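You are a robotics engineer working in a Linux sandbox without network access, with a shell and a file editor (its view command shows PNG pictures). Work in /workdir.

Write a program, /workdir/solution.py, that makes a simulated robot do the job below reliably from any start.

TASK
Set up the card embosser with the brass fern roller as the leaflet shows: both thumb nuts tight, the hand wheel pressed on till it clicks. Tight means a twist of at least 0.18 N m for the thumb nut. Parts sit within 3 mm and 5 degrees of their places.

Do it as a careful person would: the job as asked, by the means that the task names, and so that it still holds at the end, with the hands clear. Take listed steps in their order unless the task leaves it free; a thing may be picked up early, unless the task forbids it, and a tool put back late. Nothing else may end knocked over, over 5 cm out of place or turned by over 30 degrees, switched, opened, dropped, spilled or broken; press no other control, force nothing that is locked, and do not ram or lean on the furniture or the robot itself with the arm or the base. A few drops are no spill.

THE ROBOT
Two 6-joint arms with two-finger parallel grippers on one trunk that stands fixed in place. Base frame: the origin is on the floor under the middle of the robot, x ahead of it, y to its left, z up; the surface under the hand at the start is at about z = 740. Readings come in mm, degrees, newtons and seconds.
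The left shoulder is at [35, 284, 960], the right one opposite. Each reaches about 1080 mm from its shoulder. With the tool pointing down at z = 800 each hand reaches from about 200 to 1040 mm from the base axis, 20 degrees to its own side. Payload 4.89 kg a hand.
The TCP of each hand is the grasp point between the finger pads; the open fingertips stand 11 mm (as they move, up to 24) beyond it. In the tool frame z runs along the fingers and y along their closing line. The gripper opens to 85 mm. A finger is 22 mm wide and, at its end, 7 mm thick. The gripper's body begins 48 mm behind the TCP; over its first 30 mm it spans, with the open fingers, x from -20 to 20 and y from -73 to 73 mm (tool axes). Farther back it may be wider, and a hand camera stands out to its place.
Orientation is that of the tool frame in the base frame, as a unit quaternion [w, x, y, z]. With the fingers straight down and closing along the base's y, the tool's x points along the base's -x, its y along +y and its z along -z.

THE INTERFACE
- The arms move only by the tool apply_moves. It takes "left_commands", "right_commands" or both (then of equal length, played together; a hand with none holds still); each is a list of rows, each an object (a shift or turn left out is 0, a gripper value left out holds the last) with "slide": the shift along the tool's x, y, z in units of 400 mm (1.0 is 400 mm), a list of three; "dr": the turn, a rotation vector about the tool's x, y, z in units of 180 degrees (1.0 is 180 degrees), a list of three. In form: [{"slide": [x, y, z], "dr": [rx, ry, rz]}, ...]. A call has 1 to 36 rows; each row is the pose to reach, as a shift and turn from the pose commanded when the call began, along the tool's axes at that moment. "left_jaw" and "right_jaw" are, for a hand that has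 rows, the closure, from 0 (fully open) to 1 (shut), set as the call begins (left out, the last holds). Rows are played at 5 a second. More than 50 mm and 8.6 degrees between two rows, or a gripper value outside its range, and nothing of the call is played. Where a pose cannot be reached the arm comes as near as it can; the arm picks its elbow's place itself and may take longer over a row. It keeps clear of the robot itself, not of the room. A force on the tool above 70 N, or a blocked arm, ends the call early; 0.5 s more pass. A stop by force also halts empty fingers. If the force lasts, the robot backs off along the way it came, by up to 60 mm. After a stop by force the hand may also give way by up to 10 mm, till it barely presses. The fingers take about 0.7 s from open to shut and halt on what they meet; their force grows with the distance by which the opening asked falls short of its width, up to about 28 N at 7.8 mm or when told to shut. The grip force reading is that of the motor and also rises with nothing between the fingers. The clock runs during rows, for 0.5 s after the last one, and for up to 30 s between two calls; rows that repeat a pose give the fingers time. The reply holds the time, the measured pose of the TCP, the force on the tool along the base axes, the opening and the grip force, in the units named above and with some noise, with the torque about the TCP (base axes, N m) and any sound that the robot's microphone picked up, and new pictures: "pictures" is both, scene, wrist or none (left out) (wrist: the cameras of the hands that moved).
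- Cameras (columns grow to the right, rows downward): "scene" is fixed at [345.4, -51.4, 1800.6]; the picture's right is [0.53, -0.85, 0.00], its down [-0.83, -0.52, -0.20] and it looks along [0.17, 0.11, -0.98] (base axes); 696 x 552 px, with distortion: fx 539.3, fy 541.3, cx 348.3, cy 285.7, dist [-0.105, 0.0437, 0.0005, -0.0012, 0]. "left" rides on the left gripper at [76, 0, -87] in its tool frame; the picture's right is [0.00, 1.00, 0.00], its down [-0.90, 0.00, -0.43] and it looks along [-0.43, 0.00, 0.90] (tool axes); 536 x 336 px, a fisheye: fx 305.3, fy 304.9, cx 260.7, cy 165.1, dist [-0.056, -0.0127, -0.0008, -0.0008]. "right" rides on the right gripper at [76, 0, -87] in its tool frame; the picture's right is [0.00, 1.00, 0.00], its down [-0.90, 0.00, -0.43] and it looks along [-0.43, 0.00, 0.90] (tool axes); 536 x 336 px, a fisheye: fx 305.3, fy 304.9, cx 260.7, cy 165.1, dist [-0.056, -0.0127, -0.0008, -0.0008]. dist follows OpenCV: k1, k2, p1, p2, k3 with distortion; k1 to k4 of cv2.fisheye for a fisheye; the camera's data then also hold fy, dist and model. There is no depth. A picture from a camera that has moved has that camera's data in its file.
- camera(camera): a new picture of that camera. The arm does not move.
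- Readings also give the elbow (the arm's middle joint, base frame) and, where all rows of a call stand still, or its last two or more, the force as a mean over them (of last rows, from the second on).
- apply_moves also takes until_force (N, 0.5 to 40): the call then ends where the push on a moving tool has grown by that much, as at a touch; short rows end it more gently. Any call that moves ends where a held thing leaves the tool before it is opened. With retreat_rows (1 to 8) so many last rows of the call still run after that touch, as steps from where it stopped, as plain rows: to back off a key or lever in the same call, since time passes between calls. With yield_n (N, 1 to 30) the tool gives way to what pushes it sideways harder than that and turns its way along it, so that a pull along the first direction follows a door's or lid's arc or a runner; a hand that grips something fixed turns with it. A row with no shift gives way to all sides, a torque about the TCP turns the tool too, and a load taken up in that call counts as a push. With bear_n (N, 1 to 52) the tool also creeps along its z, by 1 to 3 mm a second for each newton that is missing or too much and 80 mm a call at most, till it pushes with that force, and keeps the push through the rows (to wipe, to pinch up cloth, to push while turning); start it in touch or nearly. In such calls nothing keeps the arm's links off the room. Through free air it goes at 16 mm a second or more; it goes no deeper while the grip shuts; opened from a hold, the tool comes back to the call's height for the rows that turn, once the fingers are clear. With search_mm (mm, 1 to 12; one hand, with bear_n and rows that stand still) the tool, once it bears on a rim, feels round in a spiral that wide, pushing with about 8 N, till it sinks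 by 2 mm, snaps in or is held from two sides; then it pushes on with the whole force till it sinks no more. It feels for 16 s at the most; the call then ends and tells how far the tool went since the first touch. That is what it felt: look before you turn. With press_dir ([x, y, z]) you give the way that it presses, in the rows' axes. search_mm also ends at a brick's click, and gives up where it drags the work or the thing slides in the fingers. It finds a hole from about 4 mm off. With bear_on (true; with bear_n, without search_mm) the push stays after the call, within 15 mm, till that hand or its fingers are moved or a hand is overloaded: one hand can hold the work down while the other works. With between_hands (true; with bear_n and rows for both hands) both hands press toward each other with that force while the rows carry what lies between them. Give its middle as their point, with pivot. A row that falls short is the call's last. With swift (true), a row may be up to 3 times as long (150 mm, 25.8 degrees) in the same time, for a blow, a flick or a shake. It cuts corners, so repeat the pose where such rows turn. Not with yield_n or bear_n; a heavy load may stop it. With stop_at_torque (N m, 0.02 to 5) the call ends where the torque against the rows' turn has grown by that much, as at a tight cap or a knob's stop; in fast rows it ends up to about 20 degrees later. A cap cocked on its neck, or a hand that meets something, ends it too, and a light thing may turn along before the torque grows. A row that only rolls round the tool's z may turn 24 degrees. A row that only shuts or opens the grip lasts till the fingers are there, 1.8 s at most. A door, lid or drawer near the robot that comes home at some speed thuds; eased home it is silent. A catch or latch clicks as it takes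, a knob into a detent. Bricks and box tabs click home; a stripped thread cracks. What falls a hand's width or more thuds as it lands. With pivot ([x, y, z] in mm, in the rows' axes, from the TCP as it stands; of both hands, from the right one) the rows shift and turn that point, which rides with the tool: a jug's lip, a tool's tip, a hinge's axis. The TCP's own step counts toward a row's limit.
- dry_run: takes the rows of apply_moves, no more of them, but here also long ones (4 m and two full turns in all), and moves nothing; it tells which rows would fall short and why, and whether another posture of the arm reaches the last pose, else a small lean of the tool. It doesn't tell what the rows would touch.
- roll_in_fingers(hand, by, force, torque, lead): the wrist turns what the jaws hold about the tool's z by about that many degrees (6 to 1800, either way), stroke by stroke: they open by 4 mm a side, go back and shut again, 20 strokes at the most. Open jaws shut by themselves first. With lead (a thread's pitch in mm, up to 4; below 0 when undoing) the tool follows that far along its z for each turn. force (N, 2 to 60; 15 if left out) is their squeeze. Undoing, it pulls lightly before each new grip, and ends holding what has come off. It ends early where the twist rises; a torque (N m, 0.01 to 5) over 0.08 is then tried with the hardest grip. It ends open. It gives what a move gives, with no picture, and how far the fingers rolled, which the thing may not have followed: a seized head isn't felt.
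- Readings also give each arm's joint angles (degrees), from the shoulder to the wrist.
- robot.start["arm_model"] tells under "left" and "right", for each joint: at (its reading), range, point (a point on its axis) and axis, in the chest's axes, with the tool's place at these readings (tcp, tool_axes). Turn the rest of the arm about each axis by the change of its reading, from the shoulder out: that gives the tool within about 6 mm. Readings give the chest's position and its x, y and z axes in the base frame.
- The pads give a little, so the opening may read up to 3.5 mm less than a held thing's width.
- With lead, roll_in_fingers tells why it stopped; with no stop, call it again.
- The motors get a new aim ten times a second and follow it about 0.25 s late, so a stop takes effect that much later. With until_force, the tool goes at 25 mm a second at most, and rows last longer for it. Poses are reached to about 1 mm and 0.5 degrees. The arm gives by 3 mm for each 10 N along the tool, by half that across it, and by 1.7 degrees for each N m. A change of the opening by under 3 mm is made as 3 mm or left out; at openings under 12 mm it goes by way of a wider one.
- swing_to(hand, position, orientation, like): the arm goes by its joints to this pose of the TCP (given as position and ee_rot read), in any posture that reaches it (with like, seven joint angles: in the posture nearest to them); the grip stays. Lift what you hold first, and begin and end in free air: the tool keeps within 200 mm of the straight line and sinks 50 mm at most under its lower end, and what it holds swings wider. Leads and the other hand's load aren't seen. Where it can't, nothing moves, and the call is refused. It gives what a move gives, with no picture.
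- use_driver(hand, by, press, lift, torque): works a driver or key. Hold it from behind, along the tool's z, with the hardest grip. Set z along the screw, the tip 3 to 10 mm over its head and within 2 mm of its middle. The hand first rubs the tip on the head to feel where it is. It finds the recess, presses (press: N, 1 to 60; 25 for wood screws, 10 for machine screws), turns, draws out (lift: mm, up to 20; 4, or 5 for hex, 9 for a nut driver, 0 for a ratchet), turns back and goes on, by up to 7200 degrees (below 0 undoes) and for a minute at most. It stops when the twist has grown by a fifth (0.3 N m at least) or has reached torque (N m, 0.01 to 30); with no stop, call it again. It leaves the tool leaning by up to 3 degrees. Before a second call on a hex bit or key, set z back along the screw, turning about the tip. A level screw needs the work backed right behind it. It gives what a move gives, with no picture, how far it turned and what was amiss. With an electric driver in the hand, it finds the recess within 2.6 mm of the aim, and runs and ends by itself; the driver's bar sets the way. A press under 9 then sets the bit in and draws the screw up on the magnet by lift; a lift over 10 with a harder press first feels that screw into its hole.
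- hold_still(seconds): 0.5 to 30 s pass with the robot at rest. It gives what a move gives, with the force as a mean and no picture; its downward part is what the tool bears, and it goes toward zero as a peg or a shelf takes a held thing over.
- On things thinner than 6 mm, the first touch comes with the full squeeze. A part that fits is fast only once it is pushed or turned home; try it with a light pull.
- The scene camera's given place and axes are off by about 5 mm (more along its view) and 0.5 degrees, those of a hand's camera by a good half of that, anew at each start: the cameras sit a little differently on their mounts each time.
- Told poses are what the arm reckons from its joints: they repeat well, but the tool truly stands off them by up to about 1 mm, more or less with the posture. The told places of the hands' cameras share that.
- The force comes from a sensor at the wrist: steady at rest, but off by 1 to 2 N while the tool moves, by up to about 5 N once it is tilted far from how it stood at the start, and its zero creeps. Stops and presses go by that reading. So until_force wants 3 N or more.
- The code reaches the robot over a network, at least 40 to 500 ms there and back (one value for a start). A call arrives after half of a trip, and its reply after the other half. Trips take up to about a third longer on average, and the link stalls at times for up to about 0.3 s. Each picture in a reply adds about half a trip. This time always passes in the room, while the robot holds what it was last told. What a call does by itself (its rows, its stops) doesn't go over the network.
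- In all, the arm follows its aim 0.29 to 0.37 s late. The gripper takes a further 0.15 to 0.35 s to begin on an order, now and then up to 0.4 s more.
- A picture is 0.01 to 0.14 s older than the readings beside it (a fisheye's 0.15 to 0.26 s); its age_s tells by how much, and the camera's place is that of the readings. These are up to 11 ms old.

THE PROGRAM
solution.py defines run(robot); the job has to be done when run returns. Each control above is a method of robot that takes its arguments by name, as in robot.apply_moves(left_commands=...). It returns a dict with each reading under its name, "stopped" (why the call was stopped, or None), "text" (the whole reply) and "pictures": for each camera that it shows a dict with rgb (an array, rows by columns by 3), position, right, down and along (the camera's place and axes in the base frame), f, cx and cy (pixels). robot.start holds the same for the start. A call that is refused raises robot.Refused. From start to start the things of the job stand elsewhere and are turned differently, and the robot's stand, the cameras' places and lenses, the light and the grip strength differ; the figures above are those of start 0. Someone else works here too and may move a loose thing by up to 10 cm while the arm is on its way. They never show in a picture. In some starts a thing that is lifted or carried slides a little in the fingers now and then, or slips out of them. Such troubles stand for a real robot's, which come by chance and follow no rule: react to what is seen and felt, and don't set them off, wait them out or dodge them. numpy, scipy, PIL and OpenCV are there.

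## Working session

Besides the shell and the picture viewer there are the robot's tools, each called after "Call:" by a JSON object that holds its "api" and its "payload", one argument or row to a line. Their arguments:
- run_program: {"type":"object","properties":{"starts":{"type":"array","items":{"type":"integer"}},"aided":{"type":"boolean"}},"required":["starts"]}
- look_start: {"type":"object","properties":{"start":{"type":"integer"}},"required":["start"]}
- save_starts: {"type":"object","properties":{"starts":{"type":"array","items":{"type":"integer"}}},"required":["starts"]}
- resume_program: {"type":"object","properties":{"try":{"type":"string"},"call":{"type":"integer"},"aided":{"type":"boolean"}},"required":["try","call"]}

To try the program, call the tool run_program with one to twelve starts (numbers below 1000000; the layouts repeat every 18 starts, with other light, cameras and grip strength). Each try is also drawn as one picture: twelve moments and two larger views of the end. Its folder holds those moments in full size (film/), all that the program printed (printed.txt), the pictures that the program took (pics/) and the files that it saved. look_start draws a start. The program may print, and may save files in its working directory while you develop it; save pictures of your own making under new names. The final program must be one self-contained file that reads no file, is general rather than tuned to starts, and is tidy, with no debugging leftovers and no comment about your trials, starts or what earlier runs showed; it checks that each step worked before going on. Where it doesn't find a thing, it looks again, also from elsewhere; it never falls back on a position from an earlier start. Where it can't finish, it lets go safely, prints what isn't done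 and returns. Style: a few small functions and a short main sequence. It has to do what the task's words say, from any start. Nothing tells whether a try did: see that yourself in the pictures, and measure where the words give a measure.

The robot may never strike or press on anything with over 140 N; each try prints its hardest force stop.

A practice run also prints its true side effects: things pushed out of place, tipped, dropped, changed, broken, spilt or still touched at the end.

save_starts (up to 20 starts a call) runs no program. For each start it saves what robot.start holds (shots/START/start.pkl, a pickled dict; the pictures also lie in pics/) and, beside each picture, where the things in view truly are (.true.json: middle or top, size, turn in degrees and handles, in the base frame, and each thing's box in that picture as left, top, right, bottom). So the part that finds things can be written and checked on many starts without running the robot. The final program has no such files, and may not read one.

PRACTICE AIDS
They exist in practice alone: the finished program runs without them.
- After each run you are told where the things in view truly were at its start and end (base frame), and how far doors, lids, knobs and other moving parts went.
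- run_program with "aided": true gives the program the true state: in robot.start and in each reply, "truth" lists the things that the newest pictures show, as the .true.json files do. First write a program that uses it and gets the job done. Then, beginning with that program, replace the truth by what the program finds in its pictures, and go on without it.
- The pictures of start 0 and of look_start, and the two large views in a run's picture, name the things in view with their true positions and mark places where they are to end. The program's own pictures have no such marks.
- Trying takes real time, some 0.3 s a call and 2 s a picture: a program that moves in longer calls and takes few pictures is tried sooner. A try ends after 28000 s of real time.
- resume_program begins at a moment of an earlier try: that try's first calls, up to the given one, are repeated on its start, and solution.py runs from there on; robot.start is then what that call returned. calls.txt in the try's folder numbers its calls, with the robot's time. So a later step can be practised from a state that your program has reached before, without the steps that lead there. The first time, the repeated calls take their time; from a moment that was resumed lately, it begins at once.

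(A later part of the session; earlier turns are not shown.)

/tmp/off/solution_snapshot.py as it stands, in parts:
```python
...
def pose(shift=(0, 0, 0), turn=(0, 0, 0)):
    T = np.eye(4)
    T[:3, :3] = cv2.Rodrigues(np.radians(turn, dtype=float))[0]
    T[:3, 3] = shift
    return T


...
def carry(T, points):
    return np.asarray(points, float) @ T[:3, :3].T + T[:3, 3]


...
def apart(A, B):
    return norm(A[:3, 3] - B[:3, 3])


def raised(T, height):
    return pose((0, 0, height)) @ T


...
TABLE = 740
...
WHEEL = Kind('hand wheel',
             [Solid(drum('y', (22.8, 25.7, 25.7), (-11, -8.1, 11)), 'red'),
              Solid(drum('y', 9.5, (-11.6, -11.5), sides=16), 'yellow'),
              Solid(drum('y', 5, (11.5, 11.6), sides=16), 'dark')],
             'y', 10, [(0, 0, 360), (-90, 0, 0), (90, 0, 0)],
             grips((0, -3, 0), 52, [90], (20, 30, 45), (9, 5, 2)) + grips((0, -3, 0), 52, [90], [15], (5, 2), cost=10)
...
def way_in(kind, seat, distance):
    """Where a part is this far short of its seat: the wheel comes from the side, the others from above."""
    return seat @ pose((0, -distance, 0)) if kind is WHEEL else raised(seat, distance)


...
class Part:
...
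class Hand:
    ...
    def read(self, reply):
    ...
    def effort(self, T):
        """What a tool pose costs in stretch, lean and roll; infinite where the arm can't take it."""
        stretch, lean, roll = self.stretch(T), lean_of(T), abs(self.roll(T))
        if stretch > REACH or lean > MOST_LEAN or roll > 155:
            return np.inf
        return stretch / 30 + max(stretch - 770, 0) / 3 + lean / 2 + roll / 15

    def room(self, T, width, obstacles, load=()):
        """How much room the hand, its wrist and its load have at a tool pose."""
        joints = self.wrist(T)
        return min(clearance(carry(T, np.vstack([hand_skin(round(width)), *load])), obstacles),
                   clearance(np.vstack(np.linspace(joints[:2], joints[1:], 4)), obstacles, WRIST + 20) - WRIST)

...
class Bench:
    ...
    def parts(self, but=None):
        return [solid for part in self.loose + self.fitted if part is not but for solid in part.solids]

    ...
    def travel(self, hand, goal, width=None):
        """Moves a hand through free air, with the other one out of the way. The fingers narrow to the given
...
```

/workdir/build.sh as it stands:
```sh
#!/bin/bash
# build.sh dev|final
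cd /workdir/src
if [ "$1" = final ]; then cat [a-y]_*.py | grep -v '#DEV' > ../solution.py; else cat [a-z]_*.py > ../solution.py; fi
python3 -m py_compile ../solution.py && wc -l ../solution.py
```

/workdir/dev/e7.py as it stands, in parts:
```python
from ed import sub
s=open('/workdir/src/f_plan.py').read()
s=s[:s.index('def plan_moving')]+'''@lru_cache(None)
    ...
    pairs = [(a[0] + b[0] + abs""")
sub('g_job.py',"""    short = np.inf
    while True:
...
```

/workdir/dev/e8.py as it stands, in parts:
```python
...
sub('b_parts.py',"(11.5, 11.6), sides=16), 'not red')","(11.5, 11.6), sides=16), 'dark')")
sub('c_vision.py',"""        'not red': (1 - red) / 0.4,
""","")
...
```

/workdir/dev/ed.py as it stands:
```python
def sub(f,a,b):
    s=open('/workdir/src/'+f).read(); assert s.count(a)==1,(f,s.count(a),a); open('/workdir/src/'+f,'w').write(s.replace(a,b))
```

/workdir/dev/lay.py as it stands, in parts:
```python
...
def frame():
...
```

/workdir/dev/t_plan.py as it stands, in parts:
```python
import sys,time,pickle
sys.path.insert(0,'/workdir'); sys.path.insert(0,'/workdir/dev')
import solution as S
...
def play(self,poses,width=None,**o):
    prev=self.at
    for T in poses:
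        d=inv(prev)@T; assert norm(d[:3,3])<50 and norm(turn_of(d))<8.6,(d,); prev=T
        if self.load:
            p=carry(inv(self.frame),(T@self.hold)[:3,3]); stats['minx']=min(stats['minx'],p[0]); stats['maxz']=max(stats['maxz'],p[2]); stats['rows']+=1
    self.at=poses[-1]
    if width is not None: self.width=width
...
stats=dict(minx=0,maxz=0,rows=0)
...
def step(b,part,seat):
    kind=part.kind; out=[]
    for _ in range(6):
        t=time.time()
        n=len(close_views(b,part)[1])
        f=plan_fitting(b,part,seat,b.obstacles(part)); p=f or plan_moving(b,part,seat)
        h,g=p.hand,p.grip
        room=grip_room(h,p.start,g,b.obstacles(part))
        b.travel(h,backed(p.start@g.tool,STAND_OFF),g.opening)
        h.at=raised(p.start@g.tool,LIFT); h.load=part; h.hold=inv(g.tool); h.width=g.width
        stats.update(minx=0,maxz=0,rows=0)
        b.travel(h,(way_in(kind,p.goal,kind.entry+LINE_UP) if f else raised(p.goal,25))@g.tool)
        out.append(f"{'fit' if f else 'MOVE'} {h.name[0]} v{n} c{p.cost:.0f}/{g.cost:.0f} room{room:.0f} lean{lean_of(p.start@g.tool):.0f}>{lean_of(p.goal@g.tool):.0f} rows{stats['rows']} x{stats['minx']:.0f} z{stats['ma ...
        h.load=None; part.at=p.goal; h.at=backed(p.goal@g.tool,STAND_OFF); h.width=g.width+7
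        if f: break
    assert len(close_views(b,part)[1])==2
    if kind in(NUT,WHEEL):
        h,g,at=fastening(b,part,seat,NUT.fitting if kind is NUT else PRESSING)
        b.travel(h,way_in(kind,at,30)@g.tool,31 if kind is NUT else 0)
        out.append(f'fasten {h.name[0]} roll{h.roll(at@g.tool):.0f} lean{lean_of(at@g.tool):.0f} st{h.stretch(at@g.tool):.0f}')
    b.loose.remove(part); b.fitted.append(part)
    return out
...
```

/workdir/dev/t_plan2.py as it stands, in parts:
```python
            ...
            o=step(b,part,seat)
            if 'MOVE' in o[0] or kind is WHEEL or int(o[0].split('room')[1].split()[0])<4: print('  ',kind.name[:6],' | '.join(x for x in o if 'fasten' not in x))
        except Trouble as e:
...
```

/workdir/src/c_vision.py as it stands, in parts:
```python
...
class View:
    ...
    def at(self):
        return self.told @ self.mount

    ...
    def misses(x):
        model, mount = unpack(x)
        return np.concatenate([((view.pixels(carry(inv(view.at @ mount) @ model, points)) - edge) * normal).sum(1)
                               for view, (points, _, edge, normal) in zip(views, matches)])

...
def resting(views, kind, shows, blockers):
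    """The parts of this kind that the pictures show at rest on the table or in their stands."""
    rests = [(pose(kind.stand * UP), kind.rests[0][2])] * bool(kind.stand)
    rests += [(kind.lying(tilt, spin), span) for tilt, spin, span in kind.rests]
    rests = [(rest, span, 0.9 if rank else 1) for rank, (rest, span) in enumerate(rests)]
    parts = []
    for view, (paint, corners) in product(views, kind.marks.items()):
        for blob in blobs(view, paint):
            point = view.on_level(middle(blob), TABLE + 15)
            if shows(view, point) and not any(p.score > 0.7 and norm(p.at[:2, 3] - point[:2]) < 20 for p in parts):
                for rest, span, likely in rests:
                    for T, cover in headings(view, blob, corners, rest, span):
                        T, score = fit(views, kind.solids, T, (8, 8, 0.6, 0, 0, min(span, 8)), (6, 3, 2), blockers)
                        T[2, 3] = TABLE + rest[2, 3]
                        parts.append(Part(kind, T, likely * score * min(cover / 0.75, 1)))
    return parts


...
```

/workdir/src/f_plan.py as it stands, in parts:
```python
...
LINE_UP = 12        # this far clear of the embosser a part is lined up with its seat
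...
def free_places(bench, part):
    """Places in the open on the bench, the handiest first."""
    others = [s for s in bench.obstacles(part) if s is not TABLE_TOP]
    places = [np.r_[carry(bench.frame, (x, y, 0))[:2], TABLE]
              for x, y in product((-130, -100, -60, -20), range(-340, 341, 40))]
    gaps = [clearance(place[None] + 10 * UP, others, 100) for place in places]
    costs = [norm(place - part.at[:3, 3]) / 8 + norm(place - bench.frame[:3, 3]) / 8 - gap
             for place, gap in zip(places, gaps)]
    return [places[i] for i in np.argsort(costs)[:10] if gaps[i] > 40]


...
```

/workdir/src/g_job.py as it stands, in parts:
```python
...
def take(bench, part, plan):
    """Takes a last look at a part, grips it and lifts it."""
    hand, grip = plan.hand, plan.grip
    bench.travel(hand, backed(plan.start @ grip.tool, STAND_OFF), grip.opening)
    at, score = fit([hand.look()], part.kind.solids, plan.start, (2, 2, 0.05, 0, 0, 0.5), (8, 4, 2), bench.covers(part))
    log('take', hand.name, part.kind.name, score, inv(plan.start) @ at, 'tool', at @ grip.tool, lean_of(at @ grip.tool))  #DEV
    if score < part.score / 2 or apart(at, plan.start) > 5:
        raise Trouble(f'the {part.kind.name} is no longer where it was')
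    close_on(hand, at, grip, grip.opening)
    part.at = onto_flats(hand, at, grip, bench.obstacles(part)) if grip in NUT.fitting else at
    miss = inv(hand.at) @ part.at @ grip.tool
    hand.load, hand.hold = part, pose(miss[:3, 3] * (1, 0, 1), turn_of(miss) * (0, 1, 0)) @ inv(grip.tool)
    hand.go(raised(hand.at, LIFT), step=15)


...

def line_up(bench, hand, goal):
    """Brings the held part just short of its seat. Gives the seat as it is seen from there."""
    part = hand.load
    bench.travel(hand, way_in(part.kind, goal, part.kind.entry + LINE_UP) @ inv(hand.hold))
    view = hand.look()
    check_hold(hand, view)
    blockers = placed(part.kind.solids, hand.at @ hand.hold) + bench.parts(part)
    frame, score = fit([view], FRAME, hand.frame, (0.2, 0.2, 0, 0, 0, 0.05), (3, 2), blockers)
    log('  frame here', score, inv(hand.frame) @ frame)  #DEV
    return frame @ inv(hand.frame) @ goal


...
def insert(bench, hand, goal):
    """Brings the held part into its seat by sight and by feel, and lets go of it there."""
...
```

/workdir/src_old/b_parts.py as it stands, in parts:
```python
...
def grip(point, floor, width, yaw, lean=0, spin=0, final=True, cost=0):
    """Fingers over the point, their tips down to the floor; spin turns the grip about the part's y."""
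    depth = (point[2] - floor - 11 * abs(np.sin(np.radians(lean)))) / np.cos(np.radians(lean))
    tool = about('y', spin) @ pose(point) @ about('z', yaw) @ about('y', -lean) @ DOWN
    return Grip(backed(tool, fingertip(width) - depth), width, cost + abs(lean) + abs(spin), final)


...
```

Call:
{"api": "run_program", "payload": {
  "starts": [167,185,203,165,168,169,170,160,164,171]
}}

```text
start 167: the program ran to its end; ended at 1534 s after 658 calls; force stops 0; side effects: em block1 on the floor; picture: runs/031_start167/film.png
truly, at the start (base frame, mm): rubber roller middle [735.0, 183.0, 772.0], turned 30.0 degrees; fern roller middle [793.0, 226.0, 772.0], turned 30.0 degrees; pressure block middle [703.0, -423.0, 752.0], turned 111.0 degrees; pressure block middle [784.0, -272.0, 752.0], turned 140.0 degrees; bridge plate middle [875.0, -359.0, 755.0], turned -83.0 degrees; thumb nut middle [900.0, -59.0, 747.0], turned -7.0 degrees; thumb nut middle [700.0, -173.0, 747.0], turned -54.0 degrees; hand wheel middle [1052.0, -341.0, 772.0], turned 176.0 degrees; roller cradle middle [794.0, 227.0, 757.0], turned -60.0 degrees; ribbed roller middle [855.0, 263.0, 772.0], turned 30.0 degrees
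truly, at the end (base frame, mm): rubber roller middle [835.0, -84.0, 784.0], turned 0.0 degrees; fern roller middle [835.0, -75.0, 820.0], turned 0.0 degrees; pressure block middle [703.0, -423.0, 752.0], turned 111.0 degrees; pressure block middle [708.0, -102.0, 11.0], turned 172.0 degrees; bridge plate middle [875.0, -359.0, 755.0], turned -83.0 degrees; thumb nut middle [705.0, -54.0, 747.0], turned 22.0 degrees; thumb nut middle [700.0, -173.0, 747.0], turned -54.0 degrees; hand wheel middle [1052.0, -341.0, 772.0], turned 176.0 degrees; gift tray middle [705.0, 520.0, 760.0], turned -90.0 degrees
314 Trying again: the pressure block slipped out of the fingers.
445 Trying again: the pressure block is not to be seen.
580 Trying again: the pressure block is not to be seen.
713 Trying again: the pressure block is not to be seen.
848 Trying again: the pressure block is not to be seen.
980 Trying again: the pressure block is not to be seen.
1123 Trying again: the pressure block is not to be seen.
1274 Trying again: the pressure block is not to be seen.
1408 Trying again: the pressure block is not to be seen.
1529 Trying again: the pressure block is not to be seen.
1529 Stopped: the pressure block could not be fitted. Not fitted: pressure block, pressure block, bridge plate, thumb nut, thumb nut, hand wheel

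start 185: the program ran to its end; ended at 903 s after 366 calls; force stops 0; side effects: none; picture: runs/031_start185/film.png
truly, at the start (base frame, mm): rubber roller middle [735.0, 183.0, 772.0], turned 30.0 degrees; fern roller middle [793.0, 226.0, 772.0], turned 30.0 degrees; pressure block middle [703.0, -423.0, 752.0], turned 111.0 degrees; pressure block middle [784.0, -272.0, 752.0], turned 140.0 degrees; bridge plate middle [875.0, -359.0, 755.0], turned -83.0 degrees; thumb nut middle [900.0, -59.0, 747.0], turned -7.0 degrees; thumb nut middle [700.0, -173.0, 747.0], turned -54.0 degrees; hand wheel middle [1052.0, -341.0, 772.0], turned 176.0 degrees; roller cradle middle [794.0, 227.0, 757.0], turned -60.0 degrees
truly, at the end (base frame, mm): rubber roller middle [835.0, -83.0, 784.0], turned 0.0 degrees; fern roller middle [835.0, -75.0, 820.0], turned 0.0 degrees; pressure block middle [835.0, -130.0, 842.0], turned 90.0 degrees; pressure block middle [835.0, -20.0, 842.0], turned 90.0 degrees; bridge plate middle [835.0, -75.0, 870.0], turned 91.0 degrees; thumb nut middle [855.0, -20.0, 870.0], turned 49.0 degrees; thumb nut middle [815.0, -130.0, 870.0], turned 21.0 degrees; hand wheel middle [835.0, -152.0, 784.0], turned -180.0 degrees; gift tray middle [705.0, 520.0, 760.0], turned -90.0 degrees
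445 Trying again: the fingers did not close on the part.
898 The embosser is set up.

start 203: the program ran to its end; ended at 943 s after 346 calls; force stops 0; side effects: none; picture: runs/031_start203/film.png
truly, at the start (base frame, mm): rubber roller middle [735.0, 183.0, 772.0], turned 30.0 degrees; fern roller middle [793.0, 226.0, 772.0], turned 30.0 degrees; pressure block middle [703.0, -423.0, 752.0], turned 111.0 degrees; pressure block middle [784.0, -272.0, 752.0], turned 140.0 degrees; bridge plate middle [875.0, -359.0, 755.0], turned -83.0 degrees; thumb nut middle [900.0, -59.0, 747.0], turned -7.0 degrees; thumb nut middle [700.0, -173.0, 747.0], turned -54.0 degrees; hand wheel middle [1052.0, -341.0, 772.0], turned 176.0 degrees; roller cradle middle [794.0, 227.0, 757.0], turned -60.0 degrees; ribbed roller middle [855.0, 263.0, 772.0], turned 30.0 degrees
truly, at the end (base frame, mm): rubber roller middle [835.0, -83.0, 784.0], turned 0.0 degrees; fern roller middle [835.0, -74.0, 820.0], turned 0.0 degrees; pressure block middle [835.0, -130.0, 842.0], turned 90.0 degrees; pressure block middle [835.0, -20.0, 842.0], turned 90.0 degrees; bridge plate middle [835.0, -75.0, 870.0], turned 91.0 degrees; thumb nut middle [855.0, -20.0, 870.0], turned 113.0 degrees; thumb nut middle [815.0, -130.0, 870.0], turned 21.0 degrees; hand wheel middle [835.0, -152.0, 784.0], turned -180.0 degrees; gift tray middle [705.0, 520.0, 760.0], turned -90.0 degrees
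937 The embosser is set up.

start 165: the program ran to its end; ended at 1017 s after 394 calls; force stops 0; side effects: none; picture: runs/031_start165/film.png
truly, at the start (base frame, mm): rubber roller middle [690.0, 469.0, 772.0], turned 2.0 degrees; fern roller middle [761.0, 480.0, 772.0], turned 2.0 degrees; pressure block middle [1030.0, -129.0, 752.0], turned 71.0 degrees; pressure block middle [853.0, -165.0, 752.0], turned 0.0 degrees; bridge plate middle [738.0, -35.0, 755.0], turned 27.0 degrees; thumb nut middle [1054.0, -214.0, 747.0], turned -124.0 degrees; thumb nut middle [714.0, 135.0, 747.0], turned -175.0 degrees; hand wheel middle [919.0, -242.0, 772.0], turned -152.0 degrees
truly, at the end (base frame, mm): rubber roller middle [835.0, 117.0, 784.0], turned 0.0 degrees; fern roller middle [835.0, 126.0, 820.0], turned 0.0 degrees; pressure block middle [835.0, 180.0, 842.0], turned -90.0 degrees; bridge plate middle [835.0, 125.0, 870.0], turned -90.0 degrees; thumb nut middle [815.0, 70.0, 870.0], turned 23.0 degrees; thumb nut middle [855.0, 180.0, 870.0], turned -68.0 degrees; hand wheel middle [835.0, 48.0, 784.0], turned -180.0 degrees; yellow t-shirt middle [733.0, -596.0, 762.0], its own corners (two of the hem, then the upper outer ends) [[714.0, -648.0, 743.0], [732.0, -589.0, 742.0], [800.0, -617.0, 741.0], [621.0, -546.0, 741.0]], the middle of its top edge [741.0, -539.0, 742.0], 22% lying open; roller cradle middle [762.0, 480.0, 757.0], turned -88.0 degrees
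430 Trying again: the bridge plate slipped out of the fingers.
1011 The embosser is set up.

start 168: the program ran to its end; ended at 949 s after 365 calls; force stops 0; side effects: none; picture: runs/031_start168/film.png
truly, at the start (base frame, mm): rubber roller middle [766.0, 432.0, 772.0], turned 5.0 degrees; fern roller middle [837.0, 447.0, 772.0], turned 5.0 degrees; pressure block middle [799.0, -269.0, 752.0], turned 29.0 degrees; pressure block middle [1052.0, -126.0, 752.0], turned -174.0 degrees; bridge plate middle [734.0, -66.0, 755.0], turned -129.0 degrees; thumb nut middle [775.0, 213.0, 747.0], turned 82.0 degrees; thumb nut middle [866.0, -208.0, 747.0], turned -52.0 degrees; hand wheel middle [900.0, -116.0, 772.0], turned 167.0 degrees
truly, at the end (base frame, mm): rubber roller middle [835.0, 117.0, 784.0], turned 0.0 degrees; fern roller middle [835.0, 126.0, 820.0], turned 0.0 degrees; pressure block middle [835.0, 70.0, 842.0], turned 90.0 degrees; pressure block middle [835.0, 180.0, 842.0], turned -90.0 degrees; bridge plate middle [834.0, 125.0, 870.0], turned 90.0 degrees; thumb nut middle [855.0, 180.0, 870.0], turned 157.0 degrees; thumb nut middle [815.0, 70.0, 870.0], turned 70.0 degrees; hand wheel middle [835.0, 48.0, 784.0], turned -180.0 degrees; yellow t-shirt middle [733.0, -596.0, 762.0], its own corners (two of the hem, then the upper outer ends) [[714.0, -648.0, 743.0], [732.0, -589.0, 742.0], [800.0, -617.0, 741.0], [621.0, -546.0, 741.0]], the middle of its top edge [741.0, -539.0, 742.0], 22% lying open
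437 Trying again: the thumb nut slipped out of the fingers.
662 Trying again: the thumb nut slipped out of the fingers.
942 The embosser is set up.

start 169: the program ran to its end; ended at 789 s after 325 calls; force stops 0; side effects: none; picture: runs/031_start169/film.png
truly, at the start (base frame, mm): rubber roller middle [546.0, 323.0, 772.0], turned -7.0 degrees; fern roller middle [619.0, 322.0, 772.0], turned -7.0 degrees; pressure block middle [617.0, -410.0, 752.0], turned -92.0 degrees; pressure block middle [709.0, -179.0, 752.0], turned 44.0 degrees; bridge plate middle [893.0, -405.0, 755.0], turned -174.0 degrees; thumb nut middle [781.0, -370.0, 747.0], turned -39.0 degrees; thumb nut middle [661.0, -277.0, 747.0], turned -147.0 degrees; hand wheel middle [939.0, -231.0, 772.0], turned 178.0 degrees; embosser leaflet middle [867.0, 28.0, 873.0], turned -92.0 degrees; ribbed roller middle [690.0, 314.0, 772.0], turned -7.0 degrees; roller cradle middle [620.0, 322.0, 757.0], turned -97.0 degrees
truly, at the end (base frame, mm): rubber roller middle [685.0, -33.0, 784.0], turned 0.0 degrees; fern roller middle [685.0, -24.0, 820.0], turned 0.0 degrees; pressure block middle [685.0, -80.0, 842.0], turned -90.0 degrees; pressure block middle [685.0, 30.0, 842.0], turned 90.0 degrees; bridge plate middle [685.0, -24.0, 870.0], turned -90.0 degrees; thumb nut middle [665.0, -80.0, 870.0], turned 66.0 degrees; thumb nut middle [705.0, 30.0, 870.0], turned -65.0 degrees; hand wheel middle [685.0, -102.0, 784.0], turned -180.0 degrees; gift tray middle [555.0, 570.0, 760.0], turned -90.0 degrees; roller cradle middle [620.0, 322.0, 757.0], turned -97.0 degrees; ribbed roller middle [690.0, 314.0, 772.0], turned -7.0 degrees; yellow t-shirt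 middle [583.0, -746.0, 762.0], its own corners (two of the hem, then the upper outer ends) [[564.0, -798.0, 743.0], [582.0, -739.0, 742.0], [650.0, -767.0, 741.0], [471.0, -696.0, 741.0]], the middle of its top edge [591.0, -689.0, 742.0], 22% lying open
782 The embosser is set up.

start 170: the program ran to its end; ended at 878 s after 336 calls; force stops 0; side effects: none; picture: runs/031_start170/film.png
truly, at the start (base frame, mm): rubber roller middle [733.0, 333.0, 772.0], turned -2.0 degrees; fern roller middle [805.0, 340.0, 772.0], turned -2.0 degrees; pressure block middle [682.0, -117.0, 752.0], turned -172.0 degrees; pressure block middle [764.0, -328.0, 752.0], turned 9.0 degrees; bridge plate middle [771.0, -218.0, 755.0], turned -98.0 degrees; thumb nut middle [955.0, -424.0, 747.0], turned -139.0 degrees; thumb nut middle [871.0, -368.0, 747.0], turned -11.0 degrees; hand wheel middle [1029.0, -285.0, 772.0], turned -168.0 degrees; roller cradle middle [806.0, 340.0, 757.0], turned -92.0 degrees; ribbed roller middle [877.0, 337.0, 772.0], turned -2.0 degrees
truly, at the end (base frame, mm): rubber roller middle [785.0, -33.0, 784.0], turned 0.0 degrees; fern roller middle [785.0, -25.0, 820.0], turned 0.0 degrees; pressure block middle [785.0, -80.0, 842.0], turned 90.0 degrees; bridge plate middle [785.0, -25.0, 870.0], turned -90.0 degrees; thumb nut middle [765.0, -80.0, 870.0], turned -23.0 degrees; thumb nut middle [805.0, 30.0, 870.0], turned 109.0 degrees; hand wheel middle [785.0, -102.0, 784.0], turned -180.0 degrees; gift tray middle [655.0, 570.0, 760.0], turned -90.0 degrees
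872 The embosser is set up.

start 160: the program ran to its end; ended at 1021 s after 408 calls; force stops 0; side effects: none; picture: runs/031_start160/film.png
truly, at the start (base frame, mm): rubber roller middle [777.0, 378.0, 772.0], turned -5.0 degrees; fern roller middle [850.0, 380.0, 772.0], turned -5.0 degrees; pressure block middle [739.0, -259.0, 752.0], turned -80.0 degrees; pressure block middle [817.0, -168.0, 752.0], turned 112.0 degrees; bridge plate middle [903.0, -310.0, 755.0], turned 92.0 degrees; thumb nut middle [783.0, -372.0, 747.0], turned 60.0 degrees; thumb nut middle [711.0, -40.0, 747.0], turned -44.0 degrees; hand wheel middle [1024.0, -285.0, 772.0], turned -148.0 degrees
truly, at the end (base frame, mm): rubber roller middle [835.0, 16.0, 784.0], turned 0.0 degrees; fern roller middle [835.0, 25.0, 820.0], turned 0.0 degrees; pressure block middle [835.0, 80.0, 842.0], turned 90.0 degrees; bridge plate middle [835.0, 25.0, 870.0], turned -90.0 degrees; thumb nut middle [815.0, -30.0, 870.0], turned 155.0 degrees; thumb nut middle [855.0, 80.0, 870.0], turned 64.0 degrees; hand wheel middle [775.0, -157.0, 765.0], turned -180.0 degrees; gift tray middle [705.0, 620.0, 760.0], turned -90.0 degrees
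309 Trying again: the bridge plate slipped out of the fingers.
336 Trying again: the bridge plate slipped out of the fingers.
833 Trying again: the hand wheel is no longer where it was.
854 Trying again: the hand wheel is no longer where it was.
874 Trying again: the hand wheel is no longer where it was.
894 Trying again: the hand wheel is no longer where it was.
914 Trying again: the hand wheel is no longer where it was.
934 Trying again: the hand wheel is no longer where it was.
955 Trying again: the hand wheel is no longer where it was.
975 Trying again: the hand wheel is no longer where it was.
995 Trying again: the hand wheel is no longer where it was.
1016 Trying again: the hand wheel is no longer where it was.
1016 Stopped: the hand wheel could not be fitted. Not fitted: hand wheel

start 164: the program ran to its end; ended at 889 s after 317 calls; force stops 0; side effects: none; picture: runs/031_start164/film.png
truly, at the start (base frame, mm): rubber roller middle [687.0, 367.0, 772.0], turned 6.0 degrees; fern roller middle [758.0, 383.0, 772.0], turned 6.0 degrees; pressure block middle [684.0, 10.0, 752.0], turned -73.0 degrees; pressure block middle [697.0, -180.0, 752.0], turned -99.0 degrees; bridge plate middle [746.0, -367.0, 755.0], turned -169.0 degrees; thumb nut middle [835.0, -263.0, 747.0], turned -141.0 degrees; thumb nut middle [816.0, -42.0, 747.0], turned -48.0 degrees; hand wheel middle [964.0, -249.0, 772.0], turned -169.0 degrees; roller cradle middle [758.0, 383.0, 757.0], turned -84.0 degrees; ribbed roller middle [829.0, 391.0, 772.0], turned 6.0 degrees; embosser leaflet middle [954.0, 68.0, 873.0], turned -89.0 degrees; yellow t-shirt middle [683.0, -646.0, 762.0], its own corners (two of the hem, then the upper outer ends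) [[664.0, -698.0, 743.0], [682.0, -639.0, 742.0], [750.0, -667.0, 741.0], [571.0, -596.0, 741.0]], the middle of its top edge [691.0, -589.0, 742.0], 22% lying open; chock block middle [962.0, -250.0, 746.0], turned -78.0 degrees
truly, at the end (base frame, mm): rubber roller middle [785.0, 67.0, 784.0], turned 0.0 degrees; fern roller middle [785.0, 75.0, 820.0], turned 0.0 degrees; pressure block middle [785.0, 20.0, 842.0], turned -90.0 degrees; bridge plate middle [785.0, 75.0, 870.0], turned -90.0 degrees; thumb nut middle [765.0, 20.0, 870.0], turned -24.0 degrees; thumb nut middle [805.0, 130.0, 870.0], turned 158.0 degrees; hand wheel middle [785.0, -2.0, 784.0], turned -180.0 degrees; yellow t-shirt middle [683.0, -646.0, 762.0], its own corners (two of the hem, then the upper outer ends) [[664.0, -698.0, 743.0], [682.0, -639.0, 742.0], [750.0, -667.0, 741.0], [571.0, -596.0, 741.0]], the middle of its top edge [691.0, -589.0, 742.0], 22% lying open; gift tray middle [655.0, 670.0, 760.0], turned -90.0 degrees
883 The embosser is set up.

start 171: the program ran to its end; ended at 896 s after 336 calls; force stops 0; side effects: none; picture: runs/031_start171/film.png
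truly, at the start (base frame, mm): rubber roller middle [546.0, 207.0, 772.0], turned -14.0 degrees; fern roller middle [618.0, 198.0, 772.0], turned -14.0 degrees; pressure block middle [642.0, -442.0, 752.0], turned -116.0 degrees; pressure block middle [581.0, -18.0, 752.0], turned 178.0 degrees; bridge plate middle [665.0, -346.0, 755.0], turned -153.0 degrees; thumb nut middle [836.0, -331.0, 747.0], turned -29.0 degrees; thumb nut middle [557.0, -91.0, 747.0], turned 104.0 degrees; hand wheel middle [913.0, -370.0, 772.0], turned -156.0 degrees; ribbed roller middle [687.0, 180.0, 772.0], turned -14.0 degrees; roller cradle middle [618.0, 197.0, 757.0], turned -104.0 degrees; embosser leaflet middle [852.0, 9.0, 873.0], turned -92.0 degrees
truly, at the end (base frame, mm): rubber roller middle [685.0, -83.0, 784.0], turned 0.0 degrees; fern roller middle [685.0, -75.0, 820.0], turned 0.0 degrees; pressure block middle [685.0, -130.0, 842.0], turned -90.0 degrees; bridge plate middle [685.0, -74.0, 870.0], turned -90.0 degrees; thumb nut middle [665.0, -130.0, 870.0], turned 65.0 degrees; thumb nut middle [705.0, -20.0, 870.0], turned -115.0 degrees; hand wheel middle [685.0, -152.0, 784.0], turned -180.0 degrees; gift tray middle [555.0, 520.0, 760.0], turned -90.0 degrees; orange sock middle [544.0, 729.0, 746.0], its own corners (two of the hem, then the upper outer ends) [[442.0, 833.0, 747.0], [504.0, 676.0, 747.0], [678.0, 656.0, 748.0], [681.0, 713.0, 749.0]], the middle of its top edge [522.0, 747.0, 743.0], 100% lying open
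228 Trying again: the pressure block is no longer where it was.
889 The embosser is set up.
```

```bash
cat /tmp/off/a.txt | cut -c1-200
```

```text
layout 0 True
   hand w fit r v2 c86/0 room8 lean20>20 rows15 x-0 z72 0.9s
layout 1 True
   hand w fit r v2 c79/0 room8 lean20>22 rows11 x-0 z72 1.0s
layout 2 True
   hand w fit r v2 c105/9 room6 lean22>22 rows11 x-0 z72 0.9s
layout 3 True
   pressu MOVE r v2 c30/0 room20 lean0>0 rows13 x-20 z39 1.0s<-20.0 -260.0 -0.2 | 0.0 0.0 -0.4> | fit l v2 c72/0 room20 lean10>10 rows14 x-79 z127 0.9s
   pressu MOVE r v2 c119/8 room10 lean60>60 rows9 x-20 z80 0.7s<-20.0 -260.0 -0.2 | 0.0 0.0 149.6> | fit l v2 c69/0 room20 lean10>10 rows11 x-19 z140 0.9s
   thumb  MOVE r v2 c80/12 room17 lean30>30 rows9 x-20 z38 1.4s<-20.0 -180.0 0.5 | 0.0 0.0 29.6> | fit l v2 c72/3 room20 lean0>0 rows25 x-20 z141 0.8s
   hand w fit r v2 c106/9 room6 lean22>22 rows8 x-0 z68 0.9s
layout 4 True
   thumb  MOVE r v2 c62/6 room15 lean15>15 rows14 x-20 z40 1.0s<-20.0 -180.0 0.5 | 0.0 0.0 -0.0> | fit r v2 c64/3 room20 lean0>0 rows22 x-20 z140 0.8s
   hand w fit r v2 c101/0 room8 lean20>22 rows10 x-0 z112 0.8s
layout 5 True
   early thumb nut right 25.1 room 7.3 [ 0.02 -0.01 -1.  ] [ 0.01  1.   -0.01] <-130.0 20.0 0.5 | 0.0 0.0 29.8>
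   hand w fit r v2 c130/18 room3 lean28>22 rows11 x-0 z72 0.6s
layout 6 True
   early pressure block right 31.5 room 6.0 [ 0.74  0.25 -0.63] [-0.31  0.95  0.02] <-130.0 -20.0 -0.2 | 0.0 0.0 -60.1>
   thumb  MOVE l v2 c47/12 room8 lean0>0 rows13 x-129 z39 2.7s<-130.0 60.0 0.5 | 0.0 0.0 -0.1> | fit l v2 c61/3 room20 lean0>0 rows21 x-124 z180 0.7s
   thumb  MOVE r v2 c31/6 room20 lean0>0 rows6 x-60 z37 1.1s<-60.0 -180.0 0.5 | 0.0 0.0 29.9> | fit l v2 c66/3 room20 lean0>0 rows23 x-59 z140 0.9s
   hand w fit r v2 c88/0 room8 lean20>20 rows5 x0 z65 0.8s
layout 7 True
   hand w fit r v2 c113/18 room3 lean28>22 rows13 x-0 z112 0.9s
layout 8 True
   hand w fit r v2 c130/18 room3 lean28>22 rows11 x-0 z112 0.7s
```

```bash
cd /workdir; grep -n -B8 -A3 "slipped" runs/031_start167/log.txt | cut -c1-250; echo; grep -n -B12 -A4 "833 !!" runs/031_start160/log.txt | cut -c1-250; grep -c LEANT runs/031*/log.txt | tr '\n' ' '; grep -n -B4 -A2 "445 !!" runs/031_start185/log.txt | cut -c1-250; grep -B6 -A1 "slipped" runs/028_start153/log.txt | cut -c1-250
```

```text
60-  270   in <-0.4 0.0 2.1 | 0.1 0.0 0.3> [-1.20 -0.50 -1.10]
61-  287 recognise fern roller <832.9 -75.1 821.9 | 0.1 -20.0 0.1> ((0.76, <835.2 -74.6 819.7 | 0.1 2.5 0.0>))
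62-   [k017_inspect]   287 in seat? 0.64 0.18 <-0.4 -0.4 -0.3 | 0.1 2.5 -0.1>
63-  299 recognise pressure block <784.1 -273.4 739.8 | 0.0 0.0 46.6> ((0.97, <785.2 -271.7 739.8 | 0.0 0.0 50.2>))
64-   [k018_inspect]   299 in seat? 272.71 0.00 <-50.8 -252.3 -90.2 | 0.0 0.0 50.1>
65-   [k019_take]   304 take right pressure block 0.97 <-0.3 0.3 -0.0 | 0.0 0.0 -0.1> tool <784.8 -271.7 775.3 | 76.2 -163.1 0.0> 0.00
66-  309   gripped <-0.2 0.1 -0.1 | 0.0 0.3 -0.2> 21.60 33.10 [-0.90 0.20 0.40]
67-  314    stopped: stopped in row 13 (right hand): the held thing left the tool; the commanded pose is now the measured thud
68:  314 !! Trying again: the pressure block slipped out of the fingers.
69-  316    stopped: None thud, thud
70-  325 recognise pressure block <774.8 -99.5 736.8 | -0.1 -0.1 0.2> ()
71-   [k020_inspect]   336 recognise pressure block <1018.3 -339.5 800.2 | 0.0 0.0 0.0> ()

145-  772     twist 0.39 111.94 24.30
146-  786 recognise thumb nut <814.9 -29.6 866.7 | 1.1 0.7 -7.5> ((0.99, <815.1 -29.8 862.3 | -0.3 -0.2 -3.2>))
147-   [k043_inspect]   786 in seat? 0.26 0.35 <0.1 0.1 -0.2 | -0.3 -0.2 -3.1>
148-  794 recognise hand wheel <1022.6 -286.0 772.0 | 0.0 0.0 29.5> ((0.94, <1024.3 -284.8 772.0 | 0.0 0.0 32.0>))
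149-   [k044_inspect]   794 in seat? 294.14 32.02 <189.5 -232.6 -12.0 | 0.0 0.0 32.0>
150-   [k045_take]   802 take right hand wheel 0.86 <-1.0 0.5 0.6 | 0.3 -0.0 0.5> tool <1011.0 -292.6 796.6 | -42.2 144.8 11.3> 30.00
151-  806   gripped <0.0 0.3 0.4 | 0.0 -0.2 0.0> 22.10 30.40 [-0.20 -0.90 0.40]
152-  813    stopped: stopped in row 7 (right hand): the force on the tool changed by as much as was asked; the commanded  
153-  813   set down <774.6 -156.2 766.5 | -0.0 -0.2 0.3> [-0.20 -0.70 1.00]
154-  826 recognise hand wheel <774.6 -156.2 766.5 | -0.0 -0.2 0.3> ((0.95, <774.9 -156.2 772.0 | 0.0 0.0 0.1>))
155-   [k046_inspect]   826 in seat? 114.09 0.14 <-60.0 -104.3 -12.0 | 0.0 0.0 0.1>
156-   [k047_take]   833 take right hand wheel 0.35 <0.7 -5.5 -0.0 | 0.0 0.0 0.2> tool <775.6 -168.7 783.1 | -116.7 116.1 20.6> 20.00
157:  833 !! Trying again: the hand wheel is no longer where it was.
158-  844 recognise hand wheel <774.9 -156.2 772.0 | 0.0 0.0 0.1> ((0.93, <775.0 -156.1 772.0 | 0.0 0.0 0.2>))
159-   [k048_inspect]   844 in seat? 113.99 0.23 <-59.9 -104.2 -12.0 | 0.0 0.0 0.2>
160-   [k049_take]   854 take right hand wheel 0.41 <0.6 -5.2 -0.0 | 0.0 0.0 0.2> tool <775.7 -168.4 783.1 | -116.8 116.1 20.6> 20.00
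161-  854 !! Trying again: the hand wheel is no longer where it was.
runs/031_start160/log.txt:0 runs/031_start164/log.txt:0 runs/031_start165/log.txt:0 runs/031_start167/log.txt:0 runs/031_start168/log.txt:0 runs/031_start169/log.txt:0 runs/031_start170/log.txt:0 runs/031_start171/log.txt:0 runs/031_start185/log.txt:0 runs/031_start203/log.txt:0 76-  432 recognise thumb nut <704.7 -55.3 740.5 | 0.0 0.0 0.0> ((0.95, <704.8 -55.0 740.5 | 0.0 0.0 0.0>))
77-   [k031_inspect]   432 in seat? 196.29 0.00 <-149.8 -34.6 -122.0 | 0.0 0.0 -0.0>
78-   [k032_take]   437 take right thumb nut 0.88 <0.1 -0.2 -0.0 | 0.0 0.0 0.0> tool <704.9 -55.2 767.8 | 23.5 -178.5 0.0> 0.00
79-  442   gripped <-0.3 -0.1 -0.4 | 0.0 -0.2 -0.0> 0.00 24.20 [-0.20 -0.50 -0.20]
80:  445 !! Trying again: the fingers did not close on the part.
81-  456 recognise thumb nut <704.8 -55.0 740.5 | 0.0 0.0 0.0> ((0.73, <691.2 -132.6 740.5 | 0.0 0.0 0.0>))
82-   [k033_inspect]   465 recognise thumb nut <691.2 -132.6 740.5 | 0.0 0.0 0.0> ((0.96, <691.1 -132.4 740.5 | 0.0 0.0 0.0>))
   [k012_inspect]   182 in seat? 0.90 0.39 <0.8 0.0 -0.4 | 0.2 5.3 -0.4>
  194 recognise pressure block <581.1 -19.4 739.8 | 0.0 0.0 -90.6> ((0.91, <581.9 -17.4 739.8 | 0.0 0.0 87.1>))
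   [k013_inspect]   194 in seat? 137.43 0.00 <-103.7 2.0 -90.2 | 0.0 0.0 87.2>
   [k014_take]   201 take right pressure block 0.90 <-0.5 0.2 0.0 | 0.0 0.0 0.4> tool <581.7 -17.9 775.3 | 124.4 -130.1 0.0> 0.00
  205   gripped <-0.4 -0.3 -0.2 | 0.2 0.1 -0.1> 21.10 32.70 [-0.70 0.20 0.60]
  210    stopped: stopped in row 14 (right hand): the held thing left the tool; the commanded pose is now the measured thud, thud
  210 !! Trying again: the pressure block slipped out of the fingers.
  222 recognise pressure block <663.8 -20.3 850.9 | -0.0 0.3 -0.2> ()
```

View /workdir/runs/031_start167/film.png

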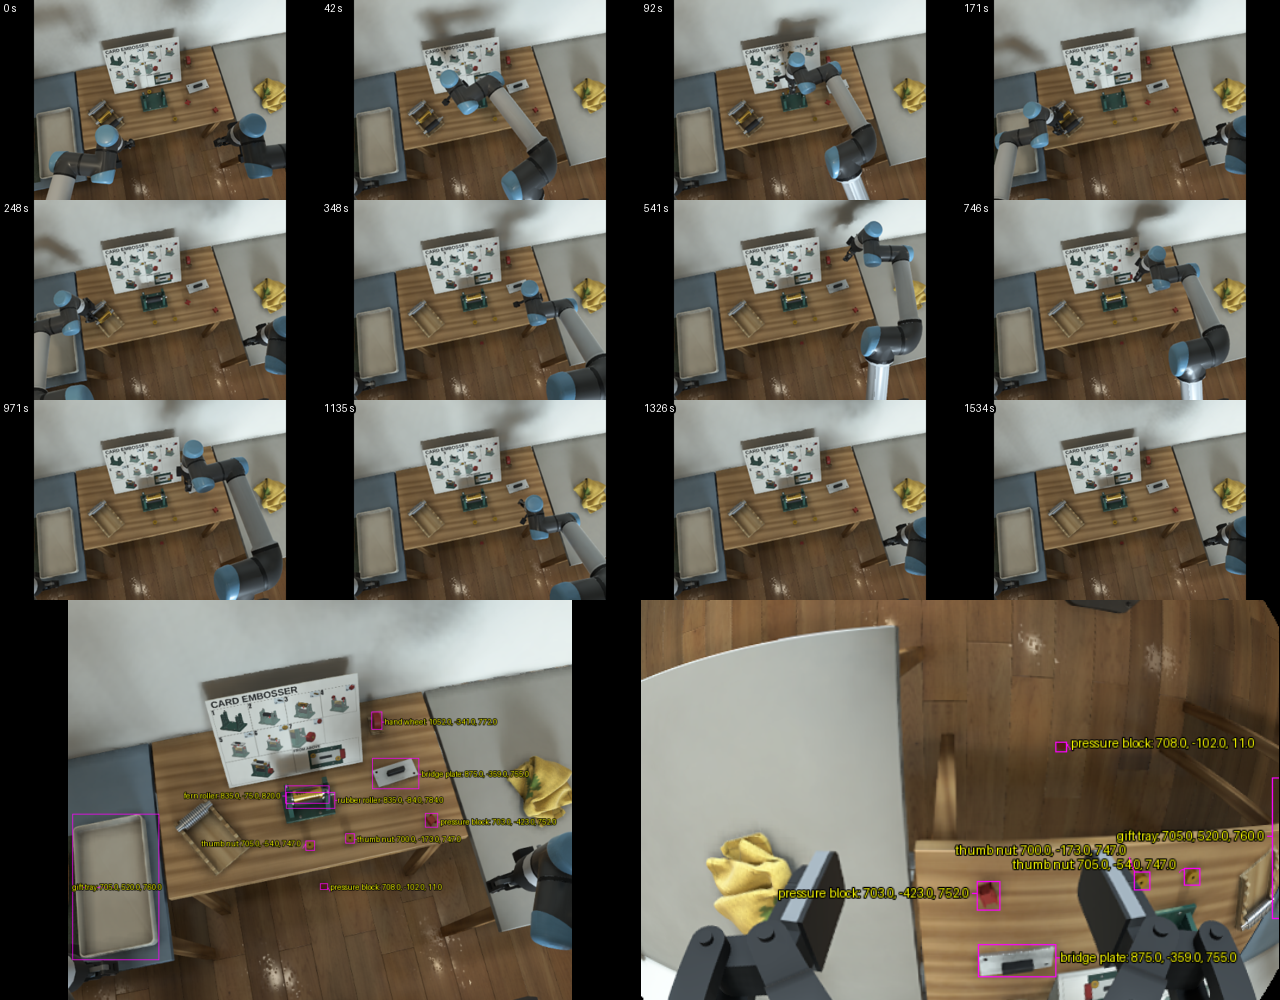

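```bash
cd /workdir; cat > /tmp/e.py <<'E'
import sys; sys.path.insert(0,'/workdir/dev')
from ed import sub
sub('c_vision.py','''                        T[2, 3] = TABLE + rest[2, 3]
                        parts.append(Part(kind, T, likely * score * min(cover / 0.75, 1)))
''','''                        hover = T[2, 3] - TABLE - rest[2, 3]
                        score *= likely * min(cover / 0.75, 1) * min(1.25 - abs(hover) / 8, 1)
                        parts.append(Part(kind, raised(T, -hover), score))
''')
sub('g_job.py','''    if score < part.score / 2 or apart(at, plan.start) > 5:
''','''    if score < part.score / 2 or apart(at, plan.start) > 5:
        hand.misses.append(plan.start @ grip.tool)
''')
sub('g_job.py','''def line_up(bench, hand, goal):
    """Brings the held part just short of its seat. Gives the seat as it is seen from there."""
    part = hand.load
    bench.travel(hand, way_in(part.kind, goal, part.kind.entry + LINE_UP) @ inv(hand.hold))
''','''def carry_low(bench, hand, place):
    """Takes the held part to a high place. It stays close over the bench, and away from its edge, for most of the way."""
    goal, climb = place @ inv(hand.hold), (place - hand.at @ hand.hold)[2, 3]
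    if climb > 20:
        obstacles, load = bench.obstacles(hand.load), [carry(hand.hold, hand.load.kind.skin)]
        feet = [pose((x, y, -climb)) @ goal for x, y in product(range(0, -121, -20), range(-200, 201, 20))]
        feet.sort(key=lambda T: apart(T, hand.at) + 2 * apart(T, goal) + 2 * (goal - T)[0, 3])
        roomy = (T for T in feet if hand.effort(T) < np.inf and hand.room(T, hand.width, obstacles, load) > 18)
        for foot in islice(roomy, 1):
            bench.travel(hand, foot)
    bench.travel(hand, goal)


def line_up(bench, hand, goal):
    """Brings the held part just short of its seat. Gives the seat as it is seen from there."""
    part = hand.load
    carry_low(bench, hand, way_in(part.kind, goal, part.kind.entry + LINE_UP))
''')
sub('f_plan.py','''    """Places in the open on the bench, the handiest first."""''','''    """Places in the open on the bench, the handiest first; those near its front edge count as less so."""''')
sub('f_plan.py','''    costs = [norm(place - part.at[:3, 3]) / 8 + norm(place - bench.frame[:3, 3]) / 8 - gap
''','''    costs = [norm(place - part.at[:3, 3]) / 8 + norm(place - bench.frame[:3, 3]) / 8 - gap - place[0] / 3
''')
E
python3 /tmp/e.py; ./build.sh dev; cd dev; python3 v14.py 'wheel' '031_start160/k04[4-8]' '028_*/k0[3-6]*'; python3 - <<'E'
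s=open('/workdir/dev/t_plan.py').read()
s=s.replace("        b.travel(h,(way_in(kind,p.goal,kind.entry+LINE_UP) if f else raised(p.goal,25))@g.tool)\n","        stats['path']=[]\n        if f: carry_low(b,h,way_in(kind,p.goal,kind.entry+LINE_UP))\n        else: b.travel(h,raised(p.goal,25)@g.tool)\n        P=np.array(stats['path']); hi=P[P[:,2]>P[0,2]+30]\n")
s=s.replace("stats['rows']+=1","stats['rows']+=1; stats.setdefault('path',[]).append(p)")
s=s.replace("rows{stats['rows']} x","rows{stats['rows']} high{len(hi)} from{hi[0].round().astype(int) if len(hi) else ''} minx{hi[:,0].min() if len(hi) else 0:.0f} x")
open('/workdir/dev/t_plan.py','w').write(s)
s=open('/workdir/dev/t_plan2.py').read()
s=s.replace("if 'MOVE' in o[0] or kind is WHEEL or int(o[0].split('room')[1].split()[0])<4: print","if True: print")
open('/workdir/dev/t_plan3.py','w').write(s)
E
(python3 t_plan3.py 5 9 > /tmp/off/a.txt &); python3 t_plan3.py 3 16 > /tmp/off/b.txt; sleep 20; cat /tmp/off/a.txt /tmp/off/b.txt | cut -c1-260
```

```text
1514 ../solution.py
031_start160/k046_ hand wheel (<774.9 -156.2 772.0 | 0.0 0.0 0.1>, 0.95) -> (<775.0 -156.2 765.7 | 0.0 0.0 0.1>, 0.83)
031_start160/k048_ hand wheel (<775.0 -156.1 772.0 | 0.0 0.0 0.2>, 0.93) -> (<775.1 -156.1 765.7 | 0.0 0.0 0.1>, 0.83)
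hand wheel 28 min [0.81 0.77] p10 [0.83 0.82] mean [0.88 0.86]
layout 3 True
   rubber fit l v2 c54/0 room15 lean0>0 rows20 high8 from[-60 133 134] minx-60 x-124 z178 1.4s
   fern r fit l v2 c56/0 room16 lean0>0 rows19 high10 from[-60 160 112] minx-60 x-70 z178 1.4s
   pressu MOVE r v2 c30/0 room20 lean0>0 rows13 high0 from minx0 x-20 z39 1.0s<-20.0 -260.0 -0.2 | 0.0 0.0 0.0> | fit l v2 c72/0 room20 lean10>10 rows16 high11 from[ -60 -145   80] minx-60 x-60 z127 1.1s
   pressu MOVE r v2 c119/8 room10 lean60>60 rows9 high0 from minx0 x-20 z80 0.7s<-20.0 -260.0 -0.2 | 0.0 0.0 150.0> | fit l v2 c69/0 room20 lean10>10 rows13 high6 from[   0 -115   90] minx-0 x-16 z140 1.0s
   bridge fit l v2 c57/0 room20 lean0>0 rows28 high12 from[  -4 -177   73] minx-14 x-90 z180 2.1s
   thumb  fit l v2 c62/3 room20 lean0>0 rows33 high7 from[ 20 135 107] minx20 x-121 z140 1.1s
   thumb  MOVE r v2 c80/12 room17 lean30>30 rows9 high0 from minx0 x-20 z38 1.6s<-20.0 -180.0 0.5 | 0.0 0.0 30.0> | fit l v2 c71/3 room20 lean0>0 rows28 high8 from[ -20 -135   74] minx-20 x-20 z140 1.1s
   hand w fit r v2 c106/9 room6 lean22>22 rows8 high0 from minx0 x-0 z68 0.9s
layout 16 True
   rubber fit l v2 c61/0 room17 lean0>0 rows20 high10 from[-60 160 112] minx-60 x-60 z178 1.6s
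   fern r fit l v2 c63/0 room16 lean0>0 rows17 high10 from[-60 160 112] minx-60 x-60 z178 1.3s
   pressu fit r v2 c71/0 room20 lean10>10 rows17 high11 from[ -60 -145   80] minx-60 x-60 z127 1.1s
   pressu fit r v2 c51/0 room20 lean0>0 rows13 high6 from[   0 -115   90] minx0 x-77 z140 1.1s
   bridge fit r v2 c75/0 room20 lean0>0 rows40 high12 from[   0 -180   73] minx0 x0 z180 1.4s
   thumb  fit l v2 c67/3 room20 lean0>0 rows33 high8 from[ 20 135  73] minx20 x-124 z140 1.5s
   thumb  fit r v2 c66/3 room20 lean0>0 rows24 high8 from[ -20 -135   73] minx-20 x-50 z140 1.1s
   hand w MOVE r v2 c42/0 room18 lean30>0 rows9 high0 from minx0 x-20 z69 1.3s<-20.0 -300.0 25.7 | 0.0 0.0 0.1> | fit r v2 c77/0 room20 lean22>22 rows6 high0 from minx0 x-16 z61 1.1s
```

```bash
sleep 30; cat /tmp/off/a.txt | cut -c1-200; cd /workdir; ./build.sh dev
```

```text
layout 5 True
   early thumb nut right 25.0 room 9.4 [ 0.09  0.   -1.  ] [0. 1. 0.] <-20.0 140.0 0.5 | 0.0 0.0 -0.1>
   rubber fit l v2 c63/0 room16 lean0>20 rows24 high13 from[-60 240 112] minx-60 x-99 z178 2.0s
   fern r fit l v2 c65/0 room16 lean0>20 rows24 high13 from[  0 240 112] minx-0 x-37 z178 1.9s
   pressu fit r v2 c57/0 room20 lean0>0 rows20 high11 from[ -60 -145   80] minx-60 x-60 z127 1.3s
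   pressu fit r v2 c46/0 room20 lean0>0 rows14 high6 from[   0 -115   90] minx-0 x-111 z140 1.1s
   bridge fit r v2 c59/0 room20 lean0>0 rows35 high12 from[   0 -180   73] minx-0 x-0 z180 1.4s
   thumb  fit r v2 c92/3 room13 lean0>0 rows21 high9 from[ -6 133  76] minx-9 x-18 z140 1.4s
   thumb  fit r v2 c63/3 room20 lean0>0 rows23 high8 from[ -20 -135   73] minx-20 x-127 z140 1.0s
   hand w fit r v2 c130/18 room3 lean28>22 rows11 high0 from minx0 x-0 z72 0.7s
layout 9 True
   rubber fit l v2 c48/0 room16 lean0>0 rows19 high10 from[-60 140 139] minx-60 x-132 z178 2.6s
   fern r fit l v2 c50/0 room16 lean0>0 rows16 high11 from[-60 140 105] minx-60 x-66 z178 2.4s
   pressu fit r v2 c52/0 room9 lean0>0 rows20 high6 from[-67  55  98] minx-67 x-102 z127 1.4s
   pressu fit r v2 c38/0 room20 lean0>0 rows16 high6 from[   0 -115   90] minx0 x-32 z140 1.1s
   bridge fit r v2 c45/0 room20 lean0>0 rows21 high12 from[   0 -180   73] minx0 x-17 z180 1.9s
   thumb  fit l v2 c58/3 room20 lean0>0 rows33 high8 from[ 20 135  73] minx20 x-128 z140 1.8s
   thumb  fit r v2 c62/3 room20 lean0>0 rows24 high8 from[ -20 -135   73] minx-20 x-20 z140 1.1s
   hand w fit r v2 c99/9 room6 lean22>22 rows12 high0 from minx0 x-0 z72 1.4s
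1514 ../solution.py
```

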